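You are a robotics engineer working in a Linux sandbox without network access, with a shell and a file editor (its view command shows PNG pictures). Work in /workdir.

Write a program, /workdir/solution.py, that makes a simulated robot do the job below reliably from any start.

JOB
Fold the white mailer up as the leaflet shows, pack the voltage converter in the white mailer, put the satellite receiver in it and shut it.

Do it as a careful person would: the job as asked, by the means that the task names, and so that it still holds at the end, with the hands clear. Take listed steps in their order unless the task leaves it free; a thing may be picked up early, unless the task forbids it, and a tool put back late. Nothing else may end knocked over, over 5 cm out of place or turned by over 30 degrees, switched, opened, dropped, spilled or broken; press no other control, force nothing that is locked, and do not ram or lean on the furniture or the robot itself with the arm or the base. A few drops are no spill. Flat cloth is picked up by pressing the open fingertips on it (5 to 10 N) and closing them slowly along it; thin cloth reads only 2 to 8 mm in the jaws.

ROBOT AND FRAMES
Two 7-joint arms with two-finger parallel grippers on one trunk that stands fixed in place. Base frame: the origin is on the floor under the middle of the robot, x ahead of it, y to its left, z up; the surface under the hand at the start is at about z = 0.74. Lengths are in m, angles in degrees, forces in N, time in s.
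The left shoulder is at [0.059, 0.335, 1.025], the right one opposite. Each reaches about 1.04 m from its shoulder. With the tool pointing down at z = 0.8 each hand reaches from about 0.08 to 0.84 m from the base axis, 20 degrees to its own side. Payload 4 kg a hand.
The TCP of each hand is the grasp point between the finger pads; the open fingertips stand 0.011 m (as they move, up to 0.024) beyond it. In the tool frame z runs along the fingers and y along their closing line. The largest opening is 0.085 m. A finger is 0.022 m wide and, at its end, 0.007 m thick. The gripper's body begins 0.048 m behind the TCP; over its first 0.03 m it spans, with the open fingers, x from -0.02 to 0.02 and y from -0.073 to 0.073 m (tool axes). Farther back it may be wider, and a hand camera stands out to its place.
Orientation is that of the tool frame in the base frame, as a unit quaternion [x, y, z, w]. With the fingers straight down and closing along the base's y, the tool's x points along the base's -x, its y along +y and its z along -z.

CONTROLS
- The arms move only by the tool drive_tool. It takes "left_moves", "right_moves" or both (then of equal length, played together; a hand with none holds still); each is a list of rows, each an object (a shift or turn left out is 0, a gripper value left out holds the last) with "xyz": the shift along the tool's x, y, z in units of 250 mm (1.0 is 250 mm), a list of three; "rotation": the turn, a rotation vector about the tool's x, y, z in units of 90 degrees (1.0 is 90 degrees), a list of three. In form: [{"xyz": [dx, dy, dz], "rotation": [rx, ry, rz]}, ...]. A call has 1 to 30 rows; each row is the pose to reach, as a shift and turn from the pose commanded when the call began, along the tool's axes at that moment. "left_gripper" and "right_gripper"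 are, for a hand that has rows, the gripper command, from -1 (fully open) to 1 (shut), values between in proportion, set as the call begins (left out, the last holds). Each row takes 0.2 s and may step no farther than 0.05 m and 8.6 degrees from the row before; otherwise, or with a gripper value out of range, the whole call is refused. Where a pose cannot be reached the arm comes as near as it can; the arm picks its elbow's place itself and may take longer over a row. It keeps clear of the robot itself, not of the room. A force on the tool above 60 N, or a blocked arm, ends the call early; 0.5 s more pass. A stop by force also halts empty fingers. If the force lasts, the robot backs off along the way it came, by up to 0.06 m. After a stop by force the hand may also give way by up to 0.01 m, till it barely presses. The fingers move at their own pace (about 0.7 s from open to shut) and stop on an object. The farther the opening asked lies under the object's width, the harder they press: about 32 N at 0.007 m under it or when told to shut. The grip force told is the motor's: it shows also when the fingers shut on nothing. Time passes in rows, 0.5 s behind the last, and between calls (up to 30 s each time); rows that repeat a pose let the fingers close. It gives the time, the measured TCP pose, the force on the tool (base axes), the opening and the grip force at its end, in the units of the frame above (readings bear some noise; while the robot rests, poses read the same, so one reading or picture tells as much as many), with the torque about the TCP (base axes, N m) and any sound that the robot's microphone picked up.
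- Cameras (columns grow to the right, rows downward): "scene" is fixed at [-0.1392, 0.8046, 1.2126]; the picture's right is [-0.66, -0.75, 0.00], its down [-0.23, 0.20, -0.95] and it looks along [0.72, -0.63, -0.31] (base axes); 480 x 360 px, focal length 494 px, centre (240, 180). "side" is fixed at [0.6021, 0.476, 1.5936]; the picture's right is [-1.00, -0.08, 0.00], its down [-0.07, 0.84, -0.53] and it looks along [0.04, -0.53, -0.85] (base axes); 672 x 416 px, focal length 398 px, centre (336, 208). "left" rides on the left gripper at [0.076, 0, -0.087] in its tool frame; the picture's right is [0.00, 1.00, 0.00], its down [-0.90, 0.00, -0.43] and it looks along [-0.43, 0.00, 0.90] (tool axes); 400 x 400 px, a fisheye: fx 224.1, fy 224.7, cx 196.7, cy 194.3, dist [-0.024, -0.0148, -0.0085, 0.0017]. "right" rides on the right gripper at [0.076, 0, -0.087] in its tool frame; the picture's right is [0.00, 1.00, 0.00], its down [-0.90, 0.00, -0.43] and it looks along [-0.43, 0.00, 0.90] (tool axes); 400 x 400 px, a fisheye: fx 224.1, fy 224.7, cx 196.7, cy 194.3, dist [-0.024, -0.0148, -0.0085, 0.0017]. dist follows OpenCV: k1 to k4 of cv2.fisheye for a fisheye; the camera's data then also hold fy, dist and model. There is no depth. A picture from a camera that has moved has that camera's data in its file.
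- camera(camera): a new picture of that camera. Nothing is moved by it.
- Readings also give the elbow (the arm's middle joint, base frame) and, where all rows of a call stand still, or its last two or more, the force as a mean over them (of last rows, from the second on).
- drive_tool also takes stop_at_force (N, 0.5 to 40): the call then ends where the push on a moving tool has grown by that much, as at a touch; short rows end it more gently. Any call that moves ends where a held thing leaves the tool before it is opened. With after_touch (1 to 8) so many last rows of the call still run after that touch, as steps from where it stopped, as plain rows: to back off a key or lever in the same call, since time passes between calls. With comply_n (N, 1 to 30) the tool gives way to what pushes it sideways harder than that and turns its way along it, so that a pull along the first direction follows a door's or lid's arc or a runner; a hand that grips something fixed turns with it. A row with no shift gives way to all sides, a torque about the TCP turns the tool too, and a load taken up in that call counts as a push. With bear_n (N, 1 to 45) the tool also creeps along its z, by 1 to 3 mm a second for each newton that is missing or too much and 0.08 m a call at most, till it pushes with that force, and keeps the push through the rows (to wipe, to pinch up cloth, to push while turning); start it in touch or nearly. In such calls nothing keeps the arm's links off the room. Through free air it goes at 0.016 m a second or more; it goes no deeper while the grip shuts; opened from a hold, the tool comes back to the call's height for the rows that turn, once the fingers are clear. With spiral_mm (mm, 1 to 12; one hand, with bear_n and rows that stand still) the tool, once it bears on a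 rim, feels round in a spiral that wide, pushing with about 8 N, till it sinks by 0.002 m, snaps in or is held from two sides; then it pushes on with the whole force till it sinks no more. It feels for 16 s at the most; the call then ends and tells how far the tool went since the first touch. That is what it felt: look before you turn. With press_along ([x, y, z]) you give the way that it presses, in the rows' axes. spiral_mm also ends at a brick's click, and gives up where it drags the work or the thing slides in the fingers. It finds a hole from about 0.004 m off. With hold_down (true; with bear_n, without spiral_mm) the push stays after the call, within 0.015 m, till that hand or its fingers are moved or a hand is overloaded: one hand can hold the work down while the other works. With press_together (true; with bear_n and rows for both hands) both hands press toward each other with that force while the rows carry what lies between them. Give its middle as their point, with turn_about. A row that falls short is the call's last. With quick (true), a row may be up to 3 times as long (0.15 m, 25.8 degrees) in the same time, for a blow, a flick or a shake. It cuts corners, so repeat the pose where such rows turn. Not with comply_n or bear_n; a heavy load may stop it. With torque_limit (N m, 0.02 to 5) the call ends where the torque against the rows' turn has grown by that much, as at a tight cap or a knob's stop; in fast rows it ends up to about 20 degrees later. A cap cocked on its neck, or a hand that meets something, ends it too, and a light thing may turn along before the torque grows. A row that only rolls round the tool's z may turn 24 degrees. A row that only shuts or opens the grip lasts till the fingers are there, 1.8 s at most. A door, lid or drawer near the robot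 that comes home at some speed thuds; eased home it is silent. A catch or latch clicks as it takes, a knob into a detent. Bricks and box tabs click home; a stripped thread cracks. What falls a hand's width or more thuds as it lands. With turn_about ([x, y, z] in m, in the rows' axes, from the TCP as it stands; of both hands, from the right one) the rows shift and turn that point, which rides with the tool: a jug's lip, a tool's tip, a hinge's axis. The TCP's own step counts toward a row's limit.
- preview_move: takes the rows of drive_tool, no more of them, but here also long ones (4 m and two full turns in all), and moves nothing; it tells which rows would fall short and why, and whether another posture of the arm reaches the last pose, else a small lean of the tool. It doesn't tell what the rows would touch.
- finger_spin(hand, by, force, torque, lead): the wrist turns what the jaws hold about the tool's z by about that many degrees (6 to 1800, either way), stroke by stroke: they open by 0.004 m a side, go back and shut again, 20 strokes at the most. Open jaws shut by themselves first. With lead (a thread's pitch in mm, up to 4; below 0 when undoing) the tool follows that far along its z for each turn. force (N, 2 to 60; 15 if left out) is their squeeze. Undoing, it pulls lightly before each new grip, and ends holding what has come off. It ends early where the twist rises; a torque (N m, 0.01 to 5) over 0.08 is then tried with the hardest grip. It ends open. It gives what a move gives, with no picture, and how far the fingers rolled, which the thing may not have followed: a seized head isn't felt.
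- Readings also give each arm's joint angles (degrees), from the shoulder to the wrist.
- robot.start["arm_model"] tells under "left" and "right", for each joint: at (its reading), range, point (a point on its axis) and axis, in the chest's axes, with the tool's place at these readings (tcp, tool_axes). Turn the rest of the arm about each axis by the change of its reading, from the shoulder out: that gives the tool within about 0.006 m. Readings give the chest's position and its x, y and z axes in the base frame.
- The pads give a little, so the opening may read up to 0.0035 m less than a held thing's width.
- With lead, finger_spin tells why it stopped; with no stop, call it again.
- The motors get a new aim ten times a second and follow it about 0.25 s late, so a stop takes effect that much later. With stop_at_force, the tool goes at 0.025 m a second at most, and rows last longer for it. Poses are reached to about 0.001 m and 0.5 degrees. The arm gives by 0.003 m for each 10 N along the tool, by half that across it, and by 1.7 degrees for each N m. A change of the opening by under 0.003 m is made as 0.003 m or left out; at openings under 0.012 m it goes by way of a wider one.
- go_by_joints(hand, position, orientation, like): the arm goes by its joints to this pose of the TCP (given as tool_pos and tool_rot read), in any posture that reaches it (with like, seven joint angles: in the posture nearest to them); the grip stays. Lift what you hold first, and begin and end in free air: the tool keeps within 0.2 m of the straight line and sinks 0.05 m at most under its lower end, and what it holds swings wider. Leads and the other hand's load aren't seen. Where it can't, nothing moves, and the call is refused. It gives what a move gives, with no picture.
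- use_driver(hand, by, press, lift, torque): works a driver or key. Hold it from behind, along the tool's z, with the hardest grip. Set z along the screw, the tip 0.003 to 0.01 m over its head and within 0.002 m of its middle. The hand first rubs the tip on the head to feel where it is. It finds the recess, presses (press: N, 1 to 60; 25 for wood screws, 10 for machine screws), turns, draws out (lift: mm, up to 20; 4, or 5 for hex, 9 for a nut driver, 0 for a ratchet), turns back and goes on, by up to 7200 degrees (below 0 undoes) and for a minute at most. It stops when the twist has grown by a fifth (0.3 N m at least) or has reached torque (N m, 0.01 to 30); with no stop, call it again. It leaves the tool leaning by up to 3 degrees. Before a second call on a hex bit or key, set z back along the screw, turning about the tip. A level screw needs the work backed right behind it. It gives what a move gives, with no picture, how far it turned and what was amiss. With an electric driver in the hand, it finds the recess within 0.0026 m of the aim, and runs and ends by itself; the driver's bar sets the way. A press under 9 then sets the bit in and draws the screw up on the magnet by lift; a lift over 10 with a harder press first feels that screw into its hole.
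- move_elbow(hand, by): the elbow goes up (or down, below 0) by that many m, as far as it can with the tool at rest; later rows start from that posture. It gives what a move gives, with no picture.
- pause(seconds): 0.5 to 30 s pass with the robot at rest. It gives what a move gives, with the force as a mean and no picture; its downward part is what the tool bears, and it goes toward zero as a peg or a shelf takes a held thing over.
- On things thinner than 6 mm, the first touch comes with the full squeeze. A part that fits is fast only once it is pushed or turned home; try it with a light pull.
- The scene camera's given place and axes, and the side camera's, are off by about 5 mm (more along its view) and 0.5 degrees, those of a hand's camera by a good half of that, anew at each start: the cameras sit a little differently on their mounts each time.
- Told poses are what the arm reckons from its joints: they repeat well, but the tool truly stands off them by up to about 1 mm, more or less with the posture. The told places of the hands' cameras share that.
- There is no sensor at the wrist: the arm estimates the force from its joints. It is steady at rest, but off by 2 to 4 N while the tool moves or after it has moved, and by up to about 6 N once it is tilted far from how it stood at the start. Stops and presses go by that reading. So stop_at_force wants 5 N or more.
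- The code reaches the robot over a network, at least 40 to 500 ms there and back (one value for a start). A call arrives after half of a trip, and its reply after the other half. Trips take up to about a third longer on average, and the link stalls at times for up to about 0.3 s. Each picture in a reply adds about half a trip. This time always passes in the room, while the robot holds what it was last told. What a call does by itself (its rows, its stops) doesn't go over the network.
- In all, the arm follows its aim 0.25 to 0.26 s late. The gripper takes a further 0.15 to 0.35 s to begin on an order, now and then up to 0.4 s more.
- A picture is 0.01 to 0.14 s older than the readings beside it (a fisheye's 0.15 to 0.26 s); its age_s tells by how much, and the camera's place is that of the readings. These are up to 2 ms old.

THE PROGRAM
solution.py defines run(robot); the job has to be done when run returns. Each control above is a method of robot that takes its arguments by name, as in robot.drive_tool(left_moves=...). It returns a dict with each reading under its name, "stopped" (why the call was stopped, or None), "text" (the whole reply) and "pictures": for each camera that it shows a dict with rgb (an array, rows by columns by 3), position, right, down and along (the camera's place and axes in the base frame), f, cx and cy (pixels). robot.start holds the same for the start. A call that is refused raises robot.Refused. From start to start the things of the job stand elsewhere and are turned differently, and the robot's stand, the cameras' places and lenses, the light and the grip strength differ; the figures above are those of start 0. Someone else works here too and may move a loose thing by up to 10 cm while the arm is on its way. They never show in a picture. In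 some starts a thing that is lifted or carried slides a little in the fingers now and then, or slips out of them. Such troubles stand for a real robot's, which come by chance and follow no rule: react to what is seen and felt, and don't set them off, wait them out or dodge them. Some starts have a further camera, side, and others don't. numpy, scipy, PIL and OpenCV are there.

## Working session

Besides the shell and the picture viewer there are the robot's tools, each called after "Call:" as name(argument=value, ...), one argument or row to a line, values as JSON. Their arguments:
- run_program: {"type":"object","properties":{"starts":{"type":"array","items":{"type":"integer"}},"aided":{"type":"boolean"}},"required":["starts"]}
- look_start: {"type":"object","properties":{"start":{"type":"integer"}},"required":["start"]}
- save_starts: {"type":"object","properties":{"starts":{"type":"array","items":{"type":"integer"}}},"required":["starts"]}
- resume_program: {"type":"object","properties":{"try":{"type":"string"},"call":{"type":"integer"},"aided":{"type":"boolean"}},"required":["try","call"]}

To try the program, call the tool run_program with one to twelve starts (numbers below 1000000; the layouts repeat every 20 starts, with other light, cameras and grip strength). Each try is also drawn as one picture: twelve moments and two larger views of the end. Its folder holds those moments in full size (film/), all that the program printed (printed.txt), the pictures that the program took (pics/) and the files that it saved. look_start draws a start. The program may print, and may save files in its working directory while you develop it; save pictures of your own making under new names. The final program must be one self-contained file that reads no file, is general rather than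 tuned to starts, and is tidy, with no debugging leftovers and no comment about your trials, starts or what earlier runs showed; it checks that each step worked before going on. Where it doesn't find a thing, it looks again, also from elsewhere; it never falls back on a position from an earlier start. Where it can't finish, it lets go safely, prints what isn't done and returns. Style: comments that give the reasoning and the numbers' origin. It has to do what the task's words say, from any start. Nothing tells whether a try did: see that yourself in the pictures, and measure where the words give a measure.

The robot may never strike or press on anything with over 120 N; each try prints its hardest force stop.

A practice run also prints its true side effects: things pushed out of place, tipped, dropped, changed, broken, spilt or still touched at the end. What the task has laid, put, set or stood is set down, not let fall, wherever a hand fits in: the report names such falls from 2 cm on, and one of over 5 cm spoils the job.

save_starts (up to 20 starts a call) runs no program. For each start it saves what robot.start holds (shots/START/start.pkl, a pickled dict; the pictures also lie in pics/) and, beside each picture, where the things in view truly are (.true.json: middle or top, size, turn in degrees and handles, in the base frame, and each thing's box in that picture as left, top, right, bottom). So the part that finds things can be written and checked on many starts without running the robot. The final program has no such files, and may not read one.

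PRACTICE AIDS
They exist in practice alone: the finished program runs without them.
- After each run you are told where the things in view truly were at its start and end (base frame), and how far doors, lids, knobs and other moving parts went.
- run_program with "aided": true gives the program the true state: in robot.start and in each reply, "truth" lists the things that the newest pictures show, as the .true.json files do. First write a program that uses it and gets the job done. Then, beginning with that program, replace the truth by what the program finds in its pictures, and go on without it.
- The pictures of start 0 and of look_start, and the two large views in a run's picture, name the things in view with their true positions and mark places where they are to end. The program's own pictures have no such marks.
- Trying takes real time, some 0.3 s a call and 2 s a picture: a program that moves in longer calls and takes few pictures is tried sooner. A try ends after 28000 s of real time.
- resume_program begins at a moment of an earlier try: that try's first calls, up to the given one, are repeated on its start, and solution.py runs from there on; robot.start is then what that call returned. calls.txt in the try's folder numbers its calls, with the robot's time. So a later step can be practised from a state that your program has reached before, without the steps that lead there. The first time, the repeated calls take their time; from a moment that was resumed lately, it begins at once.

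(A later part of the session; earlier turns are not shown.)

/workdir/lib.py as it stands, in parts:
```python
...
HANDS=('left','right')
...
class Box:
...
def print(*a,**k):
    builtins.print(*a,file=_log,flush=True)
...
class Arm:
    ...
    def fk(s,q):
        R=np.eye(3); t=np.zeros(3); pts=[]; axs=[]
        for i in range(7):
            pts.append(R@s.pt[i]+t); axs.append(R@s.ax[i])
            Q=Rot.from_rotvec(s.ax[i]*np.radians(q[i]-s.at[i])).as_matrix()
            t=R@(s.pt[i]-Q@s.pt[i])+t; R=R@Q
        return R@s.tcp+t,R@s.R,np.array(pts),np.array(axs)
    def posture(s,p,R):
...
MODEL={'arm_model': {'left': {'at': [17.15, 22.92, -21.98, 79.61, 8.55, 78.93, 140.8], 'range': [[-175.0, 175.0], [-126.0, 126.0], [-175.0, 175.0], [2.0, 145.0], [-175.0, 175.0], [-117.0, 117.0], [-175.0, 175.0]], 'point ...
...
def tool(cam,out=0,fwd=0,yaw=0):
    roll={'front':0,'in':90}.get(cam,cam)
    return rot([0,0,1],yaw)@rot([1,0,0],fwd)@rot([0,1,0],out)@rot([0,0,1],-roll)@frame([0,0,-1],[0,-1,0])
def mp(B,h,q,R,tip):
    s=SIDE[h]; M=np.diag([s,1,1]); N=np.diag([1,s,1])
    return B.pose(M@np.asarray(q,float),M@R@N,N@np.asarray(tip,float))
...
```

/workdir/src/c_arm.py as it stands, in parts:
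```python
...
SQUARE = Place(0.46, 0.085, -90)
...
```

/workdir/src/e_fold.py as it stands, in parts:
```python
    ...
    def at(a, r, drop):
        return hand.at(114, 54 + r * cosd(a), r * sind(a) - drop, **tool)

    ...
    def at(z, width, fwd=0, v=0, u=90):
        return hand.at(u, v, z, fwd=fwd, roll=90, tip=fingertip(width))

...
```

```bash
cd /workdir; cat src/e_fold.py src/f_job.py src/z_dev.py; cat mk.sh
```

```text
def home(hand):
    """Clear of the mailer, with the camera on it."""
    return hand.at(170, -60, 200, out=10, fwd=15)


def go_home(*hands):
    for hand in hands:
        hand.fly(home(hand))
    hands[0].go()


def press(hand, newtons, gap, stiffness=2.4):
    """From gap mm above a surface, sinks the aim till the arm's give makes this force."""
    start, depth = hand.last, 0.6 * newtons / stiffness
    hand.lift(-gap, 10).lift(-depth, 4).go()
    for _ in range(3):
        if hand.load > newtons - 4:
            return
        hand.lift(-min((newtons - hand.load) / stiffness, 9), 4).go()
    if hand.load < newtons - 10:
        raise Upset('nothing bears the hand')


def hold_flat(hand, u, v, out):
    """Pins the card to the table with the outer edge of the shut fingers."""
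    tip = SHUT + [0, -7.5, 0]
    hand.grip(0).fly(hand.at(u + 10, v, 90, out, tip=tip), hand.at(u, v, 25, out, tip=tip)).go()
    press(hand, 45, 22)


def let_go(hand, z=90):
    """Takes a holding hand straight up."""
    hand.lift(15, 8)
    hand.lift(z - hand.rig.box.local(hand.last[0])[2] + 24, 40)


def hook(hand, edge, normal, hinge_normal, radius, top, push, **tool):
    """Starts a flat panel up: a pad pushes against its edge and rises, taking it along by friction."""
    edge, normal, hinge_normal = (np.array([*q, 0.0]) for q in (edge, normal, hinge_normal))
    tip, sunk = tool['tip'], -1.2 * Z

    def plan(points, step=40):
        return hand.plan([hand.at(*q, **tool) for q in points], step)

    hand.fly(hand.at(*edge + 7 * normal + 40 * Z, **tool)).go()
    for attempt in range(3):
        plan([edge + 7 * normal + z * Z for z in (20, 10, 5, 2.5, 1, 0)] + [edge + 6 * normal + sunk] * 2)
        plan([edge - d * normal + sunk for d in [*np.arange(-4, push, 2), push]] + [edge - push * normal]).go()
        aimed = -push
        for _ in range(3):
            lag = (hand.where(tip) - edge) @ normal - aimed
            if abs(lag - push) < 1:
                break
            aimed -= push - lag
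            plan([edge + aimed * normal + sunk, edge + aimed * normal]).go()
        else:
            raise Upset('no edge was felt')
        note(hand, f'hook lag={lag:.1f} aimed={aimed:.1f}', tip)
        if attempt == 0:
            edge = edge + (aimed + lag) * normal
        r = radius - 0.7 * push

        def arc(z):
            return edge - push * normal - hinge_normal * (r - np.sqrt(r * r - z * z)) + z * Z

        plan([arc(z) for z in [*range(1, 13), 14, 16]]).go()
        lag = (hand.where(tip) - arc(16)) @ hinge_normal
        note(hand, f'hook16 lag={lag:.1f}', tip)
        if lag > 2.5:
            height = r * sind(top)
            plan([arc(z) for z in [*range(18, 30, 2), *np.arange(30, height, 4), height]])
            low = arc(r * sind(top * 0.3))
            plan([arc(r * sind(top * 0.75)), arc(r * sind(top * 0.5)), low, low + 13 * normal], 15)
            return edge
    raise Upset('the edge slips off the pad')


def front_wall(rig):
    hand, u, length = rig.right, 30, 60.5
    tool = dict(fwd=3, roll=90, tip=fingertip(85, -1))
    hand.grip(85).fly(hand.at(u + 60, -125, 120, **tool))
    hinge = hook(hand, (u, -114.5), (0, -1), (0, -1), length, 32, 7, **tool)[1] + length

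    def behind(a):
        if a < 90:
            return hand.at(u, hinge - (length - 3.5) * cosd(a), length * sind(a) - 12, **tool)
        r = length - 12
        return hand.at(u, hinge + 1 - r * cosd(a) - 1.5 * sind(a), 2.5 + r * sind(a) - 1.5 * cosd(a), **tool)

    hand.plan([hand.at(u, hinge - length - 8, 4, **tool)] + [behind(a) for a in range(14, 141, 6)], 10).go()
    note(hand, 'front fold', tool['tip'])
    hand.plan([behind(a) for a in range(140, 60, -12)] + [hand.at(u, -95, z, **tool) for z in (50, 100)], 20).go()
    rig.angles['front'] = 68


def back_wall(rig, top, start=None):
    hand, radius = rig.right, 150
    tool = dict(fwd=-3, roll=90, tip=fingertip(85, 1))

    def at(a, r, drop):
        return hand.at(114, 54 + r * cosd(a), r * sind(a) - drop, **tool)

    def behind(a):
        return at(a, radius - 0.5, 14) if a < 90 else at(a, radius - 14, 0)

    hand.grip(85)
    if start is None:
        hand.fly(hand.at(130, 150, 130, yaw=-19, **tool))
        hook(hand, (108, 204.5), (sind(19), cosd(19)), (0, 1), radius + 0.5, 42, 4.5, yaw=-19, **tool)
        hand.plan([at(8, radius + 10, 14)])
        start = 8
    else:
        hand.fly(at(start - 12, radius, -70)).go()
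        hand.plan([at(start - 12, radius, 14)], 20)
        start -= 8
    hand.plan([behind(a) for a in [*range(start, top, 5), top]], 15).go()
    note(hand, 'back fold', tool['tip'])
    low = top / 2 - 12
    hand.plan([behind(a) for a in np.arange(top, low, -8)] + [at(low, radius, 14), at(low, radius, -56)], 25).go()
    rig.angles['back'] = 0.55 * top - 13


EAR_PATHS = {
    'back': [(156, 75, 80, 30, 18), (158, 88, 40, 30, 18), (152, 97, 24, 30, 18), (142, 98, 20, 30, 18),
             (141, 80, 21, 30, 18), (140, 70, 23, 30, 18), (136, 57, 27, 30, 17), (129, 45, 29, 28, 15),
             (120, 35, 30, 26, 12), (110, 28, 32, 23, 10), (99, 25, 34, 20, 8), (87, 27, 37, 17, 6),
             (75, 33, 39, 15, 4), (63, 42, 35, 15, 4), (54, 53, 29, 15, 4)],
    'front': [(130, -106, 80, 0, -6), (130, -106, 35, 0, -6), (131, -90, 32, 0, -5), (132, -75, 29, 0, -2),
              (131, -58, 28, 0, 2), (127, -45, 29, 0, 3), (120, -35, 30, 0, 4), (110, -28, 32, 0, 5),
              (99, -25, 34, 0, 6), (87, -27, 37, 2, 6), (76, -32, 39, 3, 6), (64, -41, 35, 4, 6), (55, -51, 30, 4, 6)],
}


def ear(hand, wall):
    keys = EAR_PATHS[wall]
    path = [hand.at(*key) for key in keys]
    hand.grip(0).fly(path[0]).go()
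    if hand is hand.rig.right:
        hand.rig.tuck_elbow()
    hand.plan(path[1:-4], 10).plan(path[-4:], 8).go()
    note(hand, 'ear top')
    u, v, _, out, fwd = keys[-6]
    hand.plan(path[-2:-7:-1] + [hand.at(u + 8, v, 90, out, fwd)], 20).go()
    hand.rig.angles.update({f'{hand.name} {wall} ear': 87, wall: 56})


def raise_side(hand):
    width = 60
    tip = fingertip(width, -1)
    hand.grip(width).fly(hand.at(226, 0, 120, 4, tip=tip))
    hook(hand, (219, 0), (1, 0), (1, 0), 85, 35, 5.5, out=4, tip=tip + [0, 0, 0.5])

    def behind(a):
        r, out = np.interp(a, [5, 20, 35, 70], [120, 113, 110, 108]), np.interp(a, [5, 30, 70], [8, 12, 15])
        return 93.4 + r * cosd(a) - 9 * sind(out), 1.5 + r * sind(a) - 9 * cosd(out), out, min(8, a / 7)

    def plan(keys, step):
        return hand.plan([hand.at(u, 0, z, out, fwd, tip=tip) for u, z, out, fwd in keys], step)

    over = [(110, 102, 17, 8), (95, 104, 20, 8), (78, 102, 23, 8), (62, 95, 25, 8), (53, 85, 25, 8)]
    plan([(226, 3, 8, 0)] + [behind(a) for a in [*range(5, 27, 3), *range(30, 71, 5)]], 12)
    plan(over, 8).go()
    note(hand, 'side over', tip)
    plan(over[::-1] + [(140, 92, 15, 8), (165, 88, 10, 8)], 12)
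    plan([(165, 135, 10, 8)], 25).go()
    hand.rig.angles.update({hand.name + ' outer': 46, hand.name + ' top': 22})


def hold_ears(hand):
    def at(z, width, fwd=0, v=0, u=90):
        return hand.at(u, v, z, fwd=fwd, roll=90, tip=fingertip(width))

    hand.grip(85).fly(at(100, 85, v=2)).go()
    hand.plan([at(70, 85, v=2), at(62, 85, v=2), at(57, 85, v=2)], 15).go()
    note(hand, 'ears touch', fingertip(85))
    for width, z in ((60, 57), (40, 55)):
        hand.grip(width).plan([at(z, width)] * 2).go()
        note(hand, 'ears', fingertip(width))
    hand.grip(20).plan([at(51, 20, 4, 2), at(48, 20, 8, 4, 88), at(45, 20, 10, 5, 88), at(43, 20, 10, 5, 88)]).go()
    note(hand, 'ears', fingertip(20))
    hand.rig.angles.update(front=88, back=88)


def roll_side(hand):
    def plan(keys, width, step=40):
        return hand.plan([hand.at(u, 0, z, out, 8, tip=fingertip(width, 1)) for u, z, out in keys], step)

    hand.grip(50)
    plan([(170, 135, 5), (170, 85, 5)], 50, 20)
    plan([(150, 88, 5), (125, 100, 5), (105, 105, 10), (85, 105, 17), (66, 99, 25), (55, 86, 30), (52, 74, 30)], 50, 8)
    plan([(51, 62, 24), (49, 48, 14), (48, 34, 0)], 50, 6).go()
    note(hand, 'rolled', fingertip(50, 1))
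    for u, z, width in ((62, 26, 35), (75, 18, 21), (84.5, 14, 10.8)):
        hand.grip(width)
        plan([(u, z, 0)] * 3, width).go()
        note(hand, 'squeeze', fingertip(width, 1))


WALL = 90.3


def latch_side(hand):
    rig = hand.rig

    def at(v, z, fwd):
        return hand.at(WALL, v, z, fwd=fwd)

    rig.clicks = 0
    hand.grip(16).plan([at(0, 20, 8)] * 2 + [at(10, 24, 20), at(25, 30, 35), at(35, 32, 45), at(37, 24, 45)], 10).go()
    note(hand, 'lean')
    for attempt in range(3):
        hand.grip(0).wait(4).go()
        note(hand, 'shut')
        hand.plan([at(37, 12, 45)], 3).go()
        for _ in range(5):
            note(hand, f'press clicks={rig.clicks}')
            limit = 44 if rig.clicks >= 2 else 51
            if hand.load > limit - 2:
                break
            hand.lift(-min((limit - hand.load) / 2.2, 6), 2).go()
        hand.wait(5).plan([at(37, 22, 45)], 5).go()
        note(hand, f'eased clicks={rig.clicks}')
        if rig.clicks >= 2:
            break
        hand.grip(16).plan([at(37, 30, 45)] * 3 + [at(37, 24, 45)]).go()
    else:
        raise Upset('the tabs do not click')
    rig.angles.update({f'{hand.name} {part}': 90 for part in ('outer', 'top', 'inner', 'front ear', 'back ear')},
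                      front=89, back=89.5)
    hand.grip(25).plan([at(37, 26, 45)] * 2 + [at(35, 36, 45), at(25, 38, 35)], 12)


def pinch_wall(hand, v, z, fwd, depth):
    """Holds the box by a finished side wall, and presses it on the table."""
    hand.plan([hand.at(WALL, v, z, fwd=fwd)], 20).go()
    hand.grip(0).wait(1).go()
    note(hand, 'pinch')
    if not 7 < hand.width < 12:
        raise Upset('the wall is not between the fingers')
    hand.lift(-depth, 3).go()
    note(hand, 'pinch')


def leave_wall(hand, depth):
    hand.lift(depth, 4).go()
    hand.grip(28).wait(3).plan([hand.at(WALL, -20, 68, fwd=22), hand.at(WALL, -40, 125, fwd=22)], 30).go()


WING_PATH = [(190, -10, 150, 25, 10), (185, 76, 140, 30, 0), (124, 78, 110, 30, 0), (120, 66.5, 106, 30, 0),
             (121.5, 51.5, 106, 30, 3), (116.6, 35, 106, 30, 6), (104.5, 22, 106, 28, 10), (91, 16, 106, 25, 15),
             (72, 16, 108, 20, 22), (54.5, 25.5, 110, 15, 28), (46.5, 36.5, 110, 12, 30), (44.5, 44, 110, 12, 30),
             (44, 49, 110, 12, 30)]


def wing(hand):
    path = [hand.at(*key) for key in WING_PATH]
    if hand is hand.rig.right:
        hand.rig.tuck_elbow()
    hand.grip(0).fly(path[0]).go()
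    hand.plan(path[1:3], 30).plan(path[3:], 8).wait(4).go()
    note(hand, 'wing top')
    hand.plan(path[-2:-7:-1] + [hand.at(110, -5, 125, 25, 15), hand.at(130, -30, 150, 15, 15)], 15).go()
    hand.rig.angles[hand.name + ' wing'] = 97


def on_flap(lid, flap, r):
    """(v, z) on the tuck flap's outer face, r mm from its hinge, with lid and flap at these angles."""
    a = lid + flap
    return 54 - 104.5 * sind(lid) - r * sind(a) + 1.5 * cosd(a), 62.5 + 104.5 * cosd(lid) + r * cosd(a) + 1.5 * sind(a)


def tuck_flap(rig):
    hand = rig.right
    hand.grip(0).fly(hand.at(110, -30, 240, 10, 10), hand.at(0, 40, 250, 10, 10)).go()
    hand.plan([hand.at(0, 58, 226, 10, 10)], 15).plan([hand.at(0, 58, 220, 10, 10)], 2)
    for lid, flap in ((3, 8), (6, 17), (5, 30), (4, 50), (3, 70), (2, 90), (0, 110)):
        hand.plan([hand.at(0, *on_flap(lid, flap, 54.5), 10, 15 if flap < 100 else 25)], 6)
    hand.go()
    note(hand, 'flap')
    hand.plan([hand.at(0, -25, 170, 10, 20), hand.at(0, -25, 220, 10, 20)], 15).go()
    rig.angles['flap'] = 60


def shut_lid(rig):
    hand, stop = rig.right, rig.left

    def behind(u, v, z):
        return stop.at(u, v, z, 50, -15, 180, 20)

    def front_finger(lid, flap, fwd, above=0):
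        v, z = on_flap(lid, flap, 30)
        return hand.at(0, v, z + above, fwd=fwd, roll=90, tip=fingertip(40, -1))

    def rear_finger(lid, fwd, width=55, r=64):
        return hand.at(0, 54 - r * sind(lid) + 1.5 * cosd(lid), 62.5 + r * cosd(lid) + 1.5 * sind(lid),
                       fwd=fwd, roll=90, tip=fingertip(width, 1))

    stop.grip(0).fly(stop.at(190, 0, 140, 25, 10, 60), behind(150, 110, 90), behind(60, 95, 55))
    hand.grip(40).fly(hand.at(60, -10, 250, roll=60), front_finger(0, 60, -15, 45)).go()
    stop.plan([behind(10, 73, 35)], 25).plan([behind(10, 66.3, 35)], 3)
    hand.plan([front_finger(0, 60, -15, 5)], 10).wait(3)
    hand.plan([front_finger(*key) for key in ((0, 90, -15), (0, 116, -15), (15, 119, -15), (30, 119, -15),
                                              (45, 119, 0), (60, 119, 14), (65, 119, 19), (70, 119, 24))], 8).go()
    note(hand, 'tucked')
    hand.grip(55).plan([rear_finger(70, 24, 40), rear_finger(72, 18), rear_finger(74, 12)])
    hand.plan([rear_finger(80, 0), rear_finger(85, -5), rear_finger(97, -5)], 4).go()
    note(hand, 'lid down')
    hand.lift(100)
    stop.plan([behind(20, 85, 45), behind(150, 110, 110)], 30).go()
    rig.angles.update(lid=91, flap=88)


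def drag(rig, goal):
    """Slides the blank with a fingertip of each hand on its outer walls."""
    start, corner = rig.box, SHUT + [11, -7.6, 0]

    def at(hand, place, z):
        return hand.at(140, 0, z, 10, 10, yaw=-hand.side * wrap(place.yaw + 90), tip=corner, place=place)

    for hand in rig.hands:
        hand.grip(0).fly(at(hand, start, 110), at(hand, start, 25))
    rig.play()
    n = 1 + int(max(np.linalg.norm(start.local(goal.origin)) / 12, abs(wrap(goal.yaw - start.yaw)) / 3))
    for hand in rig.hands:
        hand.plan([at(hand, start, 6)], 10).plan([at(hand, start, -1)], 3)
    rig.play()
    note(rig.left, 'drag'), note(rig.right, 'drag')
    for hand in rig.hands:
        hand.plan([at(hand, start.toward(goal, k / n), -1) for k in range(1, n + 1)]).wait(1)
        hand.plan([at(hand, goal, 8)], 4).plan([at(hand, goal, 80)])
    rig.play()
    rig.box = goal


POSTURES = {'left': [-10, 25, -35, 95, 40, 45, 120], 'right': [10, 25, -25, 100, 35, 40, 120]}


def locate(rig, *hands):
    views = [rig.view(hand) for hand in hands]
    rig.box, support = fit_place(views, rig.box, rig.angles)
    return views


def survey(rig):
    for hand in rig.hands:
        p, R = hand.aim = hand.at(170, 30, 300, fwd=30, place=SQUARE)
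        rig.call('go_by_joints', hand=hand.name, position=p.tolist(),
                 orientation=Rotation.from_matrix(R).as_quat().tolist(), like=POSTURES[hand.name])
    rig.true_up(rig.hands)
    views = [rig.view(hand) for hand in rig.hands]
    guess = rough_place(views[0], SQUARE, folded({}), 250, range(-180, 180, 6))
    rig.box, support = fit_place(views[:1], guess, {})
    rig.ground = Ground(views, rig.box)
    note(None, f'survey {support}')


def calibrate(rig):
    views = []
    for key in ((130, -10, 200, 0, 0, 170), (150, 60, 170, 0, 0, 90), (170, -60, 200, 10, 15, 0)):
        for hand in rig.hands:
            hand.fly(hand.at(*key))
        rig.play()
        views += [rig.view(hand) for hand in rig.hands]
    guess = rough_place(views[0], rig.box, folded({}), 120, range(-30, 31, 6))
    rig.box, rig.mounts, spread, bias = fit_mounts(views, guess, rig.mounts)
    note(None, f'calibrated {spread:.2f} {bias:.2f} {[np.round(m, 2).tolist() for m in rig.mounts.values()]}')


def bring(rig, goal):
    note(None, f'goal {goal.x:.3f} {goal.y:.3f}')
    if not rig.box.near(goal, 12, 3):
        drag(rig, goal)
        go_home(*rig.hands)
        locate(rig, *rig.hands)


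def run(robot):
    rig = Rig(robot)
    left, right = rig.hands
    survey(rig)
    band, middle = (245, -60, 60), (150, -60, 295)
    bring(rig, rig.ground.spot(band, middle, (150, -140, 0)))
    calibrate(rig)

    hold_flat(left, 25, 30, 35)
    locate(rig, right)
    front_wall(rig)
    let_go(left)
    go_home(left, right)
    locate(rig, left, right)
    bring(rig, rig.ground.spot(band, middle))

    hold_flat(left, 20, -25, 35)
    locate(rig, right)
    back_wall(rig, 100)
    let_go(left)
    hold_flat(left, 190, -10, 20)
    back_wall(rig, 146, 48)
    let_go(left)
    go_home(left, right)
    locate(rig, left, right)
    bring(rig, rig.ground.spot(band, (150, -60, 200)))

    for hand, u, out in ((right, 20, 35), (left, 40, 10)):
        holder = rig.other(hand)
        hold_flat(holder, u, 0, out)
        locate(rig, hand)
        ear(hand, 'back')
        ear(hand, 'front')
        let_go(holder, 110)
        go_home(left, right)
        locate(rig, left, right)

    hold_flat(left, 40, 0, 10)
    locate(rig, right)
    raise_side(right)
    let_go(left, 110)
    hold_ears(left)
    roll_side(right)
    latch_side(right)
    let_go(left, 110)
    pinch_wall(right, 0, 30, 10, 8)
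    go_home(left)
    locate(rig, left)
    raise_side(left)
    roll_side(left)
    latch_side(left)
    left.plan([left.at(WALL, 5, 70, fwd=30), left.at(WALL, -30, 125, fwd=20)], 25).go()
    leave_wall(right, 8)
    go_home(left, right)
    locate(rig, left, right)

    pack(rig, 'voltage converter', -37, 13)
    pack(rig, 'satellite receiver', 36, -12)
    go_home(right)
    locate(rig, left, right)

    right.grip(35).fly(right.at(WALL, -40, 125, fwd=22)).go()
    right.plan([right.at(WALL, -20, 68, fwd=22)], 30)
    pinch_wall(right, -10, 42, 22, 6)
    locate(rig, left)
    wing(left)
    left.grip(35).fly(left.at(WALL, -40, 125, fwd=22)).go()
    left.plan([left.at(WALL, -20, 68, fwd=22)], 30)
    pinch_wall(left, -10, 42, 22, 6)
    leave_wall(right, 6)
    go_home(right)
    locate(rig, right)
    wing(right)
    tuck_flap(rig)
    leave_wall(left, 6)
    go_home(left, right)
    locate(rig, left, right)
    shut_lid(rig)
    left.fly(left.at(190, 0, 160, 25, 10, 60))
    go_home(left, right)
    locate(rig, left, right)


SIZES = {'voltage converter': (74, 52), 'satellite receiver': (70, 48)}


def pack(rig, name, u, tilt):
    hand, width = rig.right, SIZES[name][1]
    tip = fingertip(width)
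    hand.grip(85).fly(hand.at(370, 0, 250, fwd=20, place=SQUARE)).go()
    rig.tuck_elbow()
    thing = find_device(rig, name)
    hand.grip(width + 22).fly(hand.at(0, 0, 120, fwd=10, tip=tip, place=thing)).go()
    thing = find_device(rig, name)
    hand.plan([hand.at(0, 0, z, fwd=10, tip=tip, place=thing) for z in (60, 18)], 30).go()
    hand.grip(0).wait(1).go()
    note(hand, 'gripped')
    hand.plan([hand.at(0, 0, 100, fwd=10, tip=tip, place=thing)], 30).go()
    hand.fly(hand.at(240, -30, 105, fwd=10, tip=tip)).go()
    rig.view(hand)
    locate(rig, rig.left)

    def at(part, v, z):
        p, R = hand.at(u * part, v, z, fwd=10, tip=tip)
        R = rig.box.axes @ rot(Y, tilt) @ rig.box.axes.T @ R
        return rig.box.base([u * part, v, z]) - R @ tip / 1000, R

    z = 9 + width / 2 * sind(abs(tilt))
    hand.plan([hand.at(100, -12, 100, fwd=10, tip=tip), at(0.6, -8, 100)])
    hand.plan([at(0.7, -2, 60), at(1, 3, 35), at(1, 3, z + 4), at(1, 3, z)], 20).go()
    note(hand, 'set', tip)
    hand.grip(width + 5).wait(2).go()
    hand.plan([at(0.95, 3, 35), at(0.7, -2, 60), at(0.6, -8, 110), hand.at(120, -30, 140, fwd=10, tip=tip)], 30).go()


# ---------------------------------------------------------------- development only
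import builtins, pickle, os, time, traceback
_log = open('log.txt', 'w')
def print(*a, **k): builtins.print(*a, file=_log, flush=True)
DEV = {'truth': {}, 'n': 0, 'views': 0, 'el': 0}
def _see(reply):
    for t in reply.get('truth') or []: DEV['truth'][t['name']] = dict(t, n=DEV['n'])
_REF = {'front wall': (0, -54), 'back wall': (0, 54), 'right outer wall': (93.4, 0), 'left outer wall': (-93.4, 0)}
_FLAT = {'front wall': (0, -84.3), 'back wall': (0, 84.5), 'lid': (0, 167), 'tuck flap': (0, 246.7)}
for _n, _s in (('right', 1), ('left', -1)):
    _FLAT.update({_n + ' outer wall': (_s * 123.8, 0), _n + ' wall top': (_s * 157.6, 0), _n + ' inner wall': (_s * 191, 0)})
def truebox():
    a = []; b = []; y0 = None
    for t in DEV['truth'].values():
        if t['n'] != DEV['n']: continue
        n = t['name'][13:]
        if t['name'] == 'white mailer': a.append((0, 0)); b.append(t['centre'][:2]); y0 = t['yaw']
        if n in _REF: a.append(_REF[n]); b.append(t['pivot'][:2])
        if n in _FLAT and abs(t['centre'][2] - 0.7415) < 0.0015: a.append(_FLAT[n]); b.append(t['centre'][:2])
    if not a or (len(a) < 3 and y0 is None): return None
    a = np.array(a) / 1000; b = np.array(b); A = a - a.mean(0); B = b - b.mean(0)
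    y = np.degrees(np.arctan2((A[:, 0] * B[:, 1] - A[:, 1] * B[:, 0]).sum(), (A * B).sum())) if len(a) > 2 else y0
    return Place(*(b.mean(0) - rot(Z, y)[:2, :2] @ a.mean(0)), y)
def _err(B):
    T = truebox()
    return '' if T is None else f"d=({B.local(T.origin)[0]:.1f},{B.local(T.origin)[1]:.1f},{wrap(T.yaw - B.yaw):.1f})"
_shown = {}
def _angles():
    out = []
    for t in DEV['truth'].values():
        if 'now' in t and abs(t['now'] - _shown.get(t['name'], 0)) > 2.5:
            _shown[t['name']] = t['now']; out.append(''.join(w[0] for w in t['name'].split()[2:]).upper() + f"={t['now']:.0f}")
    m = DEV['truth'].get('white mailer')
    if m and m['tilt']: out.append(f"tilt{m['tilt']}")
    return ' '.join(out)
def note(hand, text, tip=SHUT):
    rig = DEV['rig']; s = f"[{DEV['n']}] {rig.reply['time_s']:.0f}s {text}"
    if hand:
        f = rig.box.axes.T @ hand.reading('ft_force') * [hand.side, 1, 1]
        s += f" {hand.name[0].upper()}({','.join(f'{x:.1f}' for x in hand.where(tip))}) F({','.join(f'{x:.0f}' for x in f)}) w{hand.width:.1f} o{rig.other(hand).load:.0f}"
    print(s, _err(rig.box), _angles())
_call, _view, _locate, _run, _init, _true = Rig.call, Rig.view, locate, run, Rig.__init__, Rig.true_up
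def call(self, control, **k):
    before = {n: np.array(t['centre']) for n, t in DEV['truth'].items() if n in ('white mailer', *SIZES)}
    _call(self, control, **k); DEV['n'] += 1; _see(self.reply); r = self.reply
    for n, c in before.items():
        d = np.linalg.norm(np.array(DEV['truth'][n]['centre']) - c)
        if d > 0.008 and min(np.linalg.norm(h.pose[0] - DEV['truth'][n]['centre']) for h in self.hands) > (0.2 if n == 'white mailer' else 0.05):
            print(f"  MOVED [{DEV['n']}] {n} {c} -> {DEV['truth'][n]['centre']} {DEV['truth'][n]['yaw']} hands {r['left_tool_pos']} {r['right_tool_pos']}")
    if r['stopped']: print(f"  STOP [{DEV['n']}]", r['stopped'][:160], r['left_ft_force'], r['right_ft_force'])
    for l in r['text'].split('\n'):
        if 'out of reach' in l or 'short by' in l or l.startswith('heard'): print(f"  > [{DEV['n']}]", l[:200], *([r['left_joint angles'], r['right_joint angles']] if 'heard' not in l else []))
    if r['right_elbow'][1] < min(-0.40, DEV['el'] - 0.005): DEV['el'] = r['right_elbow'][1]; print(f"  ELBOW [{DEV['n']}]", r['right_elbow'])
    if control != 'drive_tool': print(f"  {control} [{DEV['n']}] {r['time_s']}", np.round(r['left_joint angles']).tolist(), np.round(r['right_joint angles']).tolist(), r['right_elbow'])
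    pickle.dump(dict(box=(self.box.x, self.box.y, self.box.yaw), angles=self.angles, mounts=[self.mounts[h] for h in self.hands], aims=[h.aim for h in self.hands], q=[r['left_joint angles'], r['right_joint angles']], F=[r['left_ft_force'], r['right_ft_force']], n=DEV['n']), DEV['trace']); DEV['trace'].flush()
def view(self, hand):
    class Spy:
        def camera(_, **k):
            r = robot.camera(**k); DEV['n'] += 1; _see(r); return r
    robot, self.robot = self.robot, Spy()
    try: v = _view(self, hand)
    finally: self.robot = robot
    T = truebox()
    pickle.dump(dict(picture=v.picture, mount=self.mounts[hand], hand=hand.name, box=(self.box.x, self.box.y, self.box.yaw), angles=dict(self.angles), true=T and (T.x, T.y, T.yaw), truth=DEV['truth'], n=DEV['n']), open(f"view{DEV['views']:02d}.pkl", 'wb'))
    DEV['views'] += 1
    return v
def true_up(self, hands):
    for h in hands:
        e = np.linalg.norm(h.pose[0] - h.aim[0]) * 1000, np.degrees(np.linalg.norm(turn_between(h.pose[1], h.aim[1])))
        if e[0] > 2 or e[1] > 0.85: print(f"  OFF [{DEV['n']}] {h.name} {e[0]:.1f} mm {e[1]:.1f} deg")
    _true(self, hands)
def init(self, robot):
    _init(self, robot); DEV['rig'] = self; DEV['trace'] = open('trace.pkl', 'wb'); _see(robot.start)
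Rig.call, Rig.view, Rig.__init__, Rig.true_up = call, view, init, true_up
def locate(rig, *hands):
    old = rig.box; r = _locate(rig, *hands)
    note(None, f"look{DEV['views'] - 1} {''.join(h.name[0] for h in hands)} before {_err(old)} after")
    T = truebox()
    if USE_TRUTH and T and not rig.box.near(T, 2, 1): rig.box = T; print('  (truth taken)')
    return r
def find_device(rig, name):
    rig.view(rig.right); t = DEV['truth'][name]
    return Place(*t['centre'][:2], (t['yaw'] - 90 + 265) % 180 - 265)
def run(robot):
    try: _run(robot)
    except Exception: print(traceback.format_exc()[-700:])
    note(None, 'END')
USE_TRUTH = True
cd /workdir; cat src/[a-y]_*.py src/z_dev.py $1 > solution.py; python -c "import solution"
```

```bash
cd /workdir; cat t19.py; cat ikm.py; cat tools_common.py; nproc; free -g
```

```text
exec(open('lib.py').read().replace("_log=open('log.txt','w')","import sys;_log=sys.stdout"))
B=Box(0.46,0.085,-90)
for h in HANDS:
  for k in ((170,30,300,0,30,0),(170,-60,200,10,15,0),(150,60,170,0,0,90),(130,-10,200,0,0,170)):
    p=mp(B,h,np.array(k[:3])/1000,tool(k[5],k[3],k[4]),(0,0,0.024))
    q=Arm(MODEL,h).posture(*p); print(h,k,np.round(q),Arm(MODEL,h).fk(q)[2][3])
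import numpy as np, builtins
src=open('lib.py').read().replace("_log=open('log.txt','w')","_log=None")
exec(src); print=builtins.print
class Sim:
    def __init__(s,h,q,gain=0.0,pw=3,W=None):
        s.h=h; s.a=Arm(MODEL,h); s.q=np.array(q,float); s.gain=gain; s.pw=pw; s.W=np.ones(7) if W is None else np.array(W,float)
    def step(s,p,R):
        a=s.a; mid=a.rng.mean(1); half=(a.rng[:,1]-a.rng[:,0])/2
        for k in range(3):
            p0,R0,pts,axs=a.fk(s.q)
            e=np.r_[p-p0,0.3*Rot.from_matrix(R@R0.T).as_rotvec()]
            J=np.r_[np.cross(axs,p0-pts).T,0.3*axs.T]
            Ji=(s.W[:,None]*J.T)@np.linalg.inv(J@(s.W[:,None]*J.T)+1e-6*np.eye(6))
            g=-s.gain*((s.q-mid)/half)**s.pw*(k==0)
            s.q=s.q+np.degrees(Ji@e+(np.eye(7)-Ji@J)@g)
    def go(s,pose):
        p0,R0,_,_=s.a.fk(s.q)
        class A: cmd={s.h:(p0,R0)}
        sw,tw=swing_twist(A,s.h,pose)
        n=int(np.ceil(max(np.linalg.norm(pose[0]-p0)/0.02,np.hypot(np.degrees(np.linalg.norm(sw)),tw)/5)+1e-6))
        for k in range(1,n+1): s.step(p0+(pose[0]-p0)*k/n,Rot.from_rotvec(sw*k/n).as_matrix()@R0@rot([0,0,1],tw*k/n))
        return s.q
    def elbow(s): return s.a.fk(s.q)[2][3]
if __name__=='__main__':
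    P=(([0.06,0.03,0.0],tool('front',35)),([0.13,0.07,0.02],tool('front',45)),([0.05,0.03,0.02],tool('front',45,18)),([0.13,-0.07,0.02],tool('front',15)),([0.18,0,0.0],tool('front',3)),([0.09,0,0.06],tool('front',30)),([0.09,0,0.0],tool('front',0)))
    D={('right',0.37):[[-35,23,-58,93,20,75,154],[-8,49,-49,119,22,9,134],[-19,54,-56,119,26,11,140],[-3,46,-39,135,23,-27,146],[13,26,-34,128,10,20,128],[16,31,-25,117,19,34,127],[-10,34,-51,121,4,19,144],[30,38,-24,104,21,43,115]],
       ('left',0.37):[[-17,13,-8,91,2,76,158],[-37,49,-53,126,7,18,170],[-57,65,-67,115,21,36,170],[-46,54,-55,139,43,-8,153],[-39,29,-62,139,29,24,135],[-26,32,-48,128,38,34,131],[-50,43,-72,127,23,30,148],[-3,33,-41,122,36,38,116]],
       ('right',0.5):[[-24,13,-18,91,4,76,155],[-8,56,-45,95,6,27,157],[-18,60,-53,94,11,30,161],[-15,57,-51,112,33,-2,146],[2,37,-38,108,17,33,135],[7,43,-30,95,24,47,134],[-11,46,-50,98,11,35,148],[22,48,-26,82,22,55,127]],
       ('left',0.5):[[-45,18,-47,90,13,78,146],[-34,60,-59,100,23,36,158],[-47,75,-74,89,30,52,163],[-47,73,-74,115,62,22,138],[-39,51,-72,117,49,47,123],[-30,53,-63,104,53,58,127],[-42,61,-78,103,41,50,137],[-15,53,-60,99,53,61,116]]}
    for (h,x),Q in D.items():
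        B=Box(x,0.08,-90); B.o[2]+=0.06
        for i,(q,R) in enumerate(P):
            S=Sim(h,Q[i]); r=S.go(mp(B,h,q,R,(0,0,0.024)))
            print(h,x,np.round(r-Q[i+1]).astype(int).tolist(),np.round(Sim(h,Q[i+1]).elbow(),3))
import pickle, json, glob, numpy as np, cv2
def load(s):
    return pickle.load(open(f'/workdir/shots/{s}/start.pkl','rb'))
def truth(s):
    d={}
    for f in glob.glob(f'/workdir/shots/{s}/pics/*.true.json'):
        for t in json.load(open(f))['things']:
            d[t['name']]=t
    return d
def save(name,rgb):
    cv2.imwrite('/workdir/v/'+name, cv2.cvtColor(rgb,cv2.COLOR_RGB2BGR))
def project(p,P):
    d=P-np.asarray(p['position'])
    x=d@np.asarray(p['right']); y=d@np.asarray(p['down']); z=d@np.asarray(p['along'])
    if p.get('model')=='fisheye':
        r=np.hypot(x,y); th=np.arctan2(r,z); k=p['dist']
        td=th*(1+k[0]*th**2+k[1]*th**4+k[2]*th**6+k[3]*th**8)
        s=td/np.maximum(r,1e-9)
        return np.stack([p['cx']+p['f']*x*s,p['cy']+p['fy']*y*s],-1)
    return np.stack([p['cx']+p['f']*x/z,p['cy']+p['f']*y/z],-1)
def ray(p,u,v):
    if p.get('model')=='fisheye':
        x=(u-p['cx'])/p['f']; y=(v-p['cy'])/p['fy']; td=np.hypot(x,y); th=td; k=p['dist']
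        for _ in range(20):
            th=td/(1+k[0]*th**2+k[1]*th**4+k[2]*th**6+k[3]*th**8)
        s=np.sin(th)/max(td,1e-9); d=np.array([x*s,y*s,np.cos(th)])
    else:
        d=np.array([(u-p['cx'])/p['f'],(v-p['cy'])/p['f'],1])
    return d[0]*np.asarray(p['right'])+d[1]*np.asarray(p['down'])+d[2]*np.asarray(p['along'])
def onplane(p,u,v,z=0.74):
    d=ray(p,u,v); o=np.asarray(p['position']); return o+d*(z-o[2])/d[2]
def loadpic(path):
    p=json.load(open(path+'.json')); p['rgb']=cv2.cvtColor(cv2.imread(path+'.png'),cv2.COLOR_BGR2RGB); return p
2
               total        used        free      shared  buff/cache   available
Mem:               3           0           3           0           0           3
Swap:              0           0           0
```

```bash
cd /workdir; cat > t20.py <<'EOF'
exec(open('lib.py').read().replace("_log=open('log.txt','w')","import sys;_log=sys.stdout"))
B=Box(0.46,0.085,-90)
print(Arm(MODEL,'left').rng.tolist(), Arm(MODEL,'right').rng.tolist())
for h in HANDS:
  for k in ((170,30,300,0,30,0),(170,30,300,0,30,20),(170,-60,200,10,15,0),(170,-30,200,5,15,30),(150,-20,200,0,10,30),(150,0,190,0,10,45),(150,60,170,0,0,90),(130,-10,200,0,0,170)):
    p=mp(B,h,np.array(k[:3])/1000,tool(k[5],k[3],k[4]),(0,0,0.024))
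    q=Arm(MODEL,h).posture(*p); print(h,k,np.round(q),np.round(Arm(MODEL,h).fk(q)[2][3],2))
EOF
python t20.py; grep -n "def posture" -A25 lib.py
```

```text
[[-175.0, 175.0], [-126.0, 126.0], [-175.0, 175.0], [2.0, 145.0], [-175.0, 175.0], [-117.0, 117.0], [-175.0, 175.0]] [[-175.0, 175.0], [-126.0, 126.0], [-175.0, 175.0], [2.0, 145.0], [-175.0, 175.0], [-117.0, 117.0], [-175.0, 175.0]]
left (170, 30, 300, 0, 30, 0) [-11.  -2. -25. 114.  10.  40. 159.] [0.04 0.33 1.45]
left (170, 30, 300, 0, 30, 20) [-11.  -2. -25. 114.  10.  40. 139.] [0.04 0.33 1.45]
left (170, -60, 200, 10, 15, 0) [-21.   1. -25. 126. -14.  38. 187.] [0.06 0.34 1.45]
left (170, -30, 200, 5, 15, 30) [-14.   6. -25. 121.   0.  39. 140.] [0.1  0.35 1.44]
left (150, -20, 200, 0, 10, 30) [ -5.  11. -25. 112.  11.  48. 124.] [0.14 0.34 1.44]
left (150, 0, 190, 0, 10, 45) [ -5.  15. -25. 110.  13.  47. 108.] [0.16 0.35 1.43]
left (150, 60, 170, 0, 0, 90) [ -5.  30. -25.  91.  14.  62.  66.] [0.27 0.35 1.39]
left (130, -10, 200, 0, 0, 170) [ -2.  20. -25. 100.  10.  62. -16.] [0.2  0.34 1.42]
right (170, 30, 300, 0, 30, 0) [ 22.  11. -25. 101.  33.  52. 118.] [ 0.13 -0.31  1.44]
right (170, 30, 300, 0, 30, 20) [ 22.  11. -25. 101.  33.  52.  98.] [ 0.13 -0.31  1.44]
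right (170, -60, 200, 10, 15, 0) [ 14.  10. -25. 117.   9.  37. 137.] [ 0.13 -0.32  1.44]
right (170, -30, 200, 5, 15, 30) [ 17.  15. -25. 110.  18.  43.  99.] [ 0.16 -0.31  1.43]
right (150, -20, 200, 0, 10, 30) [ 21.  22. -25.  99.  20.  56.  96.] [ 0.21 -0.28  1.42]
right (150, 0, 190, 0, 10, 45) [ 20.  25. -25.  97.  21.  55.  82.] [ 0.22 -0.28  1.41]
right (150, 60, 170, 0, 0, 90) [ 16.  38. -25.  78.  16.  68.  48.] [ 0.31 -0.27  1.36]
right (130, -10, 200, 0, 0, 170) [ 20.  30. -25.  85.  13.  68. -37.] [ 0.26 -0.26  1.39]
122:    def posture(s,p,R):
123-        q=np.array([0,35,-25,90,15,65,0.]); nom=q.copy()
124-        for k in range(25):
125-            p0,R0,pts,axs=s.fk(q)
126-            z=np.cross(R0[:,2],R[:,2]); J=np.r_[np.cross(axs,p0-pts).T,0.3*(np.eye(3)-np.outer(R0[:,2],R0[:,2]))@axs.T][:,:6]
127-            Ji=J.T@np.linalg.inv(J@J.T+1e-4*np.eye(6))
128-            g=np.zeros(6); g[2]=np.radians(nom[2]-q[2])
129-            dq=Ji@np.r_[p-p0,0.3*z]+(np.eye(6)-Ji@J)@g*(k<20)
130-            q[:6]+=np.degrees(dq)*min(1,0.4/max(np.abs(dq).max(),1e-9))
131-        p0,R0,pts,axs=s.fk(q)
132-        q[6]=np.degrees(Rot.from_matrix(R@R0.T).as_rotvec()@axs[6])
133-        if q[6]<-168: q[6]+=360
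134-        return q
135-def goto(A,h,pose):
136-    q=Arm(MODEL,h).posture(*pose)
137-    A.last=A.r.go_by_joints(hand=h,position=pose[0].tolist(),orientation=Rot.from_matrix(pose[1]).as_quat().tolist(),like=np.clip(q,-172,172).tolist()); A.n+=1
138-    A.sync(h); print('goto',h,np.round(q).tolist(),A.last[h+'_joint angles'],A.last['time_s'],np.round((A.cmd[h][0]-pose[0])*1000,1))
139-def bearing(h,R):
140-    # where the camera points once the tool is stood upright: 0 toward the robot, 90 inward, 180 away
141-    ax=np.cross(R[:,2],[0,0,-1]); n=np.linalg.norm(ax)
142-    x=Rot.from_rotvec(ax/max(n,1e-9)*np.arctan2(n,-R[2,2])).apply(R[:,0])
143-    return (np.degrees(np.arctan2(x[1]*SIDE[h],-x[0]))+60)%360-60
144-def swing_twist(A,h,pose):
145-    p0,R0=A.cmd[h]; p1,R1=pose
146-    ax=np.cross(R0[:,2],R1[:,2]); n=np.linalg.norm(ax)
147-    sw=ax/max(n,1e-9)*np.arctan2(n,R0[:,2]@R1[:,2])
```

```bash
cd /workdir; python - <<'EOF'
import re
s=open('src/e_fold.py').read()
s=s.replace("return hand.at(170, -60, 200, out=10, fwd=15)","return hand.at(150, -20, 200, fwd=10, roll=30)")
open('src/e_fold.py','w').write(s)
s=open('src/f_job.py').read()
s=s.replace("POSTURES = {'left': [-10, 25, -35, 95, 40, 45, 120], 'right': [10, 25, -25, 100, 35, 40, 120]}","POSTURES = {'left': [-10, 10, -30, 110, 15, 45, 135], 'right': [20, 10, -25, 100, 30, 50, 100]}")
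s=s.replace("hand.at(170, 30, 300, fwd=30, place=SQUARE)","hand.at(170, 50, 290, fwd=28, roll=20, place=SQUARE)")
s=s.replace("(170, -60, 200, 10, 15, 0)):","(150, -20, 200, 0, 10, 10)):")
open('src/f_job.py','w').write(s)
EOF
./mk.sh
```

```text
(no output)
```

Call:
run_program(
  starts=[4,13],
  aided=true,
)

```text
start 4: the program ran to its end; ended at 395 s after 200 calls; force stops 0; side effects: pm box left side is still touched; pm box left inner is still touched; pm gps was dropped, not set down; satellite receiver was let fall 6 cm into its place; picture: runs/063_start4/film.png
truly, at the start (base frame, m): white mailer middle [0.368, 0.089, 0.741], turned -97.0 degrees; voltage converter middle [0.596, -0.269, 0.761], turned 116.0 degrees; white mailer inside top [0.372, 0.088, 0.743], turned -97.0 degrees; satellite receiver middle [0.512, -0.311, 0.761], turned 116.0 degrees; small work board middle [0.554, -0.29, 0.746], turned 116.0 degrees; white mailer back wall middle [0.452, 0.078, 0.741], turned to -0.0 degrees (shut 90.0, open 0.0); white mailer lid middle [0.534, 0.068, 0.741], turned to -0.0 degrees (shut 90.0, open 0.0); white mailer left back ear middle [0.464, 0.192, 0.741], turned to 0.0 degrees (shut 90.0, open 0.0); white mailer right back ear middle [0.437, -0.034, 0.741], turned to 0.0 degrees (shut 90.0, open 0.0); white mailer left lid wing middle [0.547, 0.172, 0.741], turned to 0.0 degrees (shut 90.0, open 0.0); white mailer right lid wing middle [0.522, -0.035, 0.741], turned to 0.0 degrees (shut 90.0, open 0.0); white mailer left outer wall middle [0.383, 0.212, 0.741], turned to -0.0 degrees (shut 90.0, open 0.0); white mailer right outer wall middle [0.353, -0.034, 0.741], turned to -0.0 degrees (shut 90.0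, open 0.0); white mailer tuck flap middle [0.613, 0.059, 0.741], turned to -0.0 degrees (shut 90.0, open 0.0); white mailer front wall middle [0.285, 0.099, 0.741], turned to 0.0 degrees (shut 90.0, open 0.0); white mailer left wall top middle [0.387, 0.246, 0.741], turned to 0.0 degrees (shut 90.0, open 0.0)
truly, at the end (base frame, m): white mailer middle [0.468, 0.083, 0.742], turned -91.0 degrees; voltage converter middle [0.472, 0.119, 0.752], turned 179.0 degrees; white mailer inside top [0.472, 0.083, 0.743], turned -91.0 degrees; satellite receiver middle [0.466, 0.056, 0.752], turned 179.0 degrees; white mailer left wall top middle [0.469, 0.173, 0.802], turned to 91.4 degrees (shut 90.0, open 0.0); white mailer left front ear middle [0.439, 0.173, 0.771], turned to 89.5 degrees (shut 90.0, open 0.0); white mailer left inner wall middle [0.469, 0.17, 0.772], turned to 89.0 degrees (shut 90.0, open 0.0); white mailer left outer wall middle [0.469, 0.176, 0.772], turned to 89.8 degrees (shut 90.0, open 0.0); white mailer left back ear middle [0.5, 0.172, 0.771], turned to 89.5 degrees (shut 90.0, open 0.0); white mailer left lid wing middle [0.504, 0.162, 0.856], turned to 96.4 degrees (shut 90.0, open 0.0); white mailer front wall middle [0.414, 0.083, 0.772], turned to 89.7 degrees (shut 90.0, open 0.0); white mailer back wall middle [0.522, 0.082, 0.772], turned to 89.3 degrees (shut 90.0, open 0.0); white mailer right lid wing middle [0.523, -0.022, 0.855], turned to 1.3 degrees (shut 90.0, open 0.0); white mailer lid middle [0.525, 0.082, 0.855], turned to -1.5 degrees (shut 90.0, open 0.0); white mailer right wall top middle [0.467, -0.007, 0.803], turned to 86.6 degrees (shut 90.0, open 0.0); white mailer right outer wall middle [0.467, -0.011, 0.772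], turned to 89.5 degrees (shut 90.0, open 0.0)
truly, parts that move: white mailer back wall turns from 90 (shut) to 0 (open) degrees: -0 at the start, -0 to 94.9 on the way, 89.3 at the end; white mailer lid turns from 90 (shut) to 0 (open) degrees: -0 at the start, -5.6 to 13.4 on the way, -1.5 at the end; white mailer left back ear turns from 90 (shut) to 0 (open) degrees: 0 at the start, -2.5 to 167.2 on the way, 89.5 at the end; white mailer right back ear turns from 90 (shut) to 0 (open) degrees: 0 at the start, -1.1 to 168.4 on the way, 89.5 at the end; white mailer left lid wing turns from 90 (shut) to 0 (open) degrees: 0 at the start, 0 to 172 on the way, 96.4 at the end; white mailer right lid wing turns from 90 (shut) to 0 (open) degrees: 0 at the start, 0 to 8.7 on the way, 1.3 at the end; white mailer left outer wall turns from 90 (shut) to 0 (open) degrees: -0 at the start, -0.1 to 90.4 on the way, 89.8 at the end; white mailer right outer wall turns from 90 (shut) to 0 (open) degrees: -0 at the start, -0 to 101.5 on the way, 89.5 at the end

start 13: the program ran to its end; ended at 370 s after 162 calls; force stops 0; side effects: none; picture: runs/063_start13/film.png
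truly, at the start (base frame, m): white mailer middle [0.373, 0.066, 0.741], turned -85.0 degrees; voltage converter middle [0.327, -0.341, 0.761], turned -43.0 degrees; white mailer inside top [0.377, 0.067, 0.743], turned -85.0 degrees; satellite receiver middle [0.392, -0.272, 0.761], turned -43.0 degrees; white mailer lid middle [0.54, 0.08, 0.741], turned to -0.0 degrees (shut 90.0, open 0.0); white mailer left lid wing middle [0.532, 0.184, 0.741], turned to 0.0 degrees (shut 90.0, open 0.0); white mailer back wall middle [0.458, 0.073, 0.741], turned to -0.0 degrees (shut 90.0, open 0.0); white mailer tuck flap middle [0.619, 0.086, 0.741], turned to -0.0 degrees (shut 90.0, open 0.0); white mailer left back ear middle [0.447, 0.186, 0.741], turned to 0.0 degrees (shut 90.0, open 0.0); white mailer right lid wing middle [0.549, -0.024, 0.741], turned to 0.0 degrees (shut 90.0, open 0.0); small work board middle [0.359, -0.306, 0.746], turned -43.0 degrees; white mailer right back ear middle [0.465, -0.04, 0.741], turned to 0.0 degrees (shut 90.0, open 0.0); white mailer left outer wall middle [0.363, 0.19, 0.741], turned to -0.0 degrees (shut 90.0, open 0.0); white mailer left wall top middle [0.361, 0.224, 0.741], turned to 0.0 degrees (shut 90.0, open 0.0); white mailer left inner wall middle [0.358, 0.257, 0.741], turned to 0.0 degrees (shut 90.0, open 0.0); white mailer right outer wall middle [0.383, -0.057, 0.741], turned to -0.0 degrees (shut 90.0, open 0.0)
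truly, at the end (base frame, m): white mailer middle [0.468, 0.081, 0.741], turned -89.0 degrees; voltage converter middle [0.47, 0.118, 0.752], turned 0.0 degrees; white mailer inside top [0.472, 0.081, 0.743], turned -89.0 degrees; satellite receiver middle [0.392, -0.272, 0.761], turned -43.0 degrees; white mailer left lid wing middle [0.522, 0.186, 0.855], turned to 0.0 degrees (shut 90.0, open 0.0); white mailer tuck flap middle [0.525, 0.081, 0.934], turned to -0.0 degrees (shut 90.0, open 0.0); white mailer left wall top middle [0.467, 0.171, 0.803], turned to 85.9 degrees (shut 90.0, open 0.0); white mailer left outer wall middle [0.467, 0.174, 0.772], turned to 89.6 degrees (shut 90.0, open 0.0); white mailer lid middle [0.523, 0.081, 0.855], turned to -0.2 degrees (shut 90.0, open 0.0); white mailer left front ear middle [0.437, 0.171, 0.771], turned to 89.5 degrees (shut 90.0, open 0.0); white mailer left inner wall middle [0.467, 0.167, 0.773], turned to 93.4 degrees (shut 90.0, open 0.0); white mailer left back ear middle [0.497, 0.171, 0.771], turned to 89.5 degrees (shut 90.0, open 0.0); white mailer front wall middle [0.414, 0.08, 0.772], turned to 90.2 degrees (shut 90.0, open 0.0); white mailer back wall middle [0.522, 0.081, 0.772], turned to 89.3 degrees (shut 90.0, open 0.0); white mailer right lid wing middle [0.524, -0.023, 0.855], turned to 1.3 degrees (shut 90.0, open 0.0); small work board middle [0.359, -0.306, 0.746], turned -43.0 degrees
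truly, parts that move: white mailer lid turns from 90 (shut) to 0 (open) degrees: -0 at the start, -0.3 to 13.3 on the way, -0.2 at the end; white mailer left lid wing turns from 90 (shut) to 0 (open) degrees: 0 at the start, 0 to 0 on the way, 0 at the end; white mailer back wall turns from 90 (shut) to 0 (open) degrees: -0 at the start, -0 to 94.9 on the way, 89.3 at the end; white mailer tuck flap turns from 90 (shut) to 0 (open) degrees: -0 at the start, -0 to -0 on the way, -0 at the end; white mailer left back ear turns from 90 (shut) to 0 (open) degrees: 0 at the start, -2.7 to 167.7 on the way, 89.5 at the end; white mailer right lid wing turns from 90 (shut) to 0 (open) degrees: 0 at the start, 0 to 8.6 on the way, 1.3 at the end; white mailer right back ear turns from 90 (shut) to 0 (open) degrees: 0 at the start, -1.1 to 166 on the way, 89.5 at the end; white mailer left outer wall turns from 90 (shut) to 0 (open) degrees: -0 at the start, -0 to 90.4 on the way, 89.6 at the end
```

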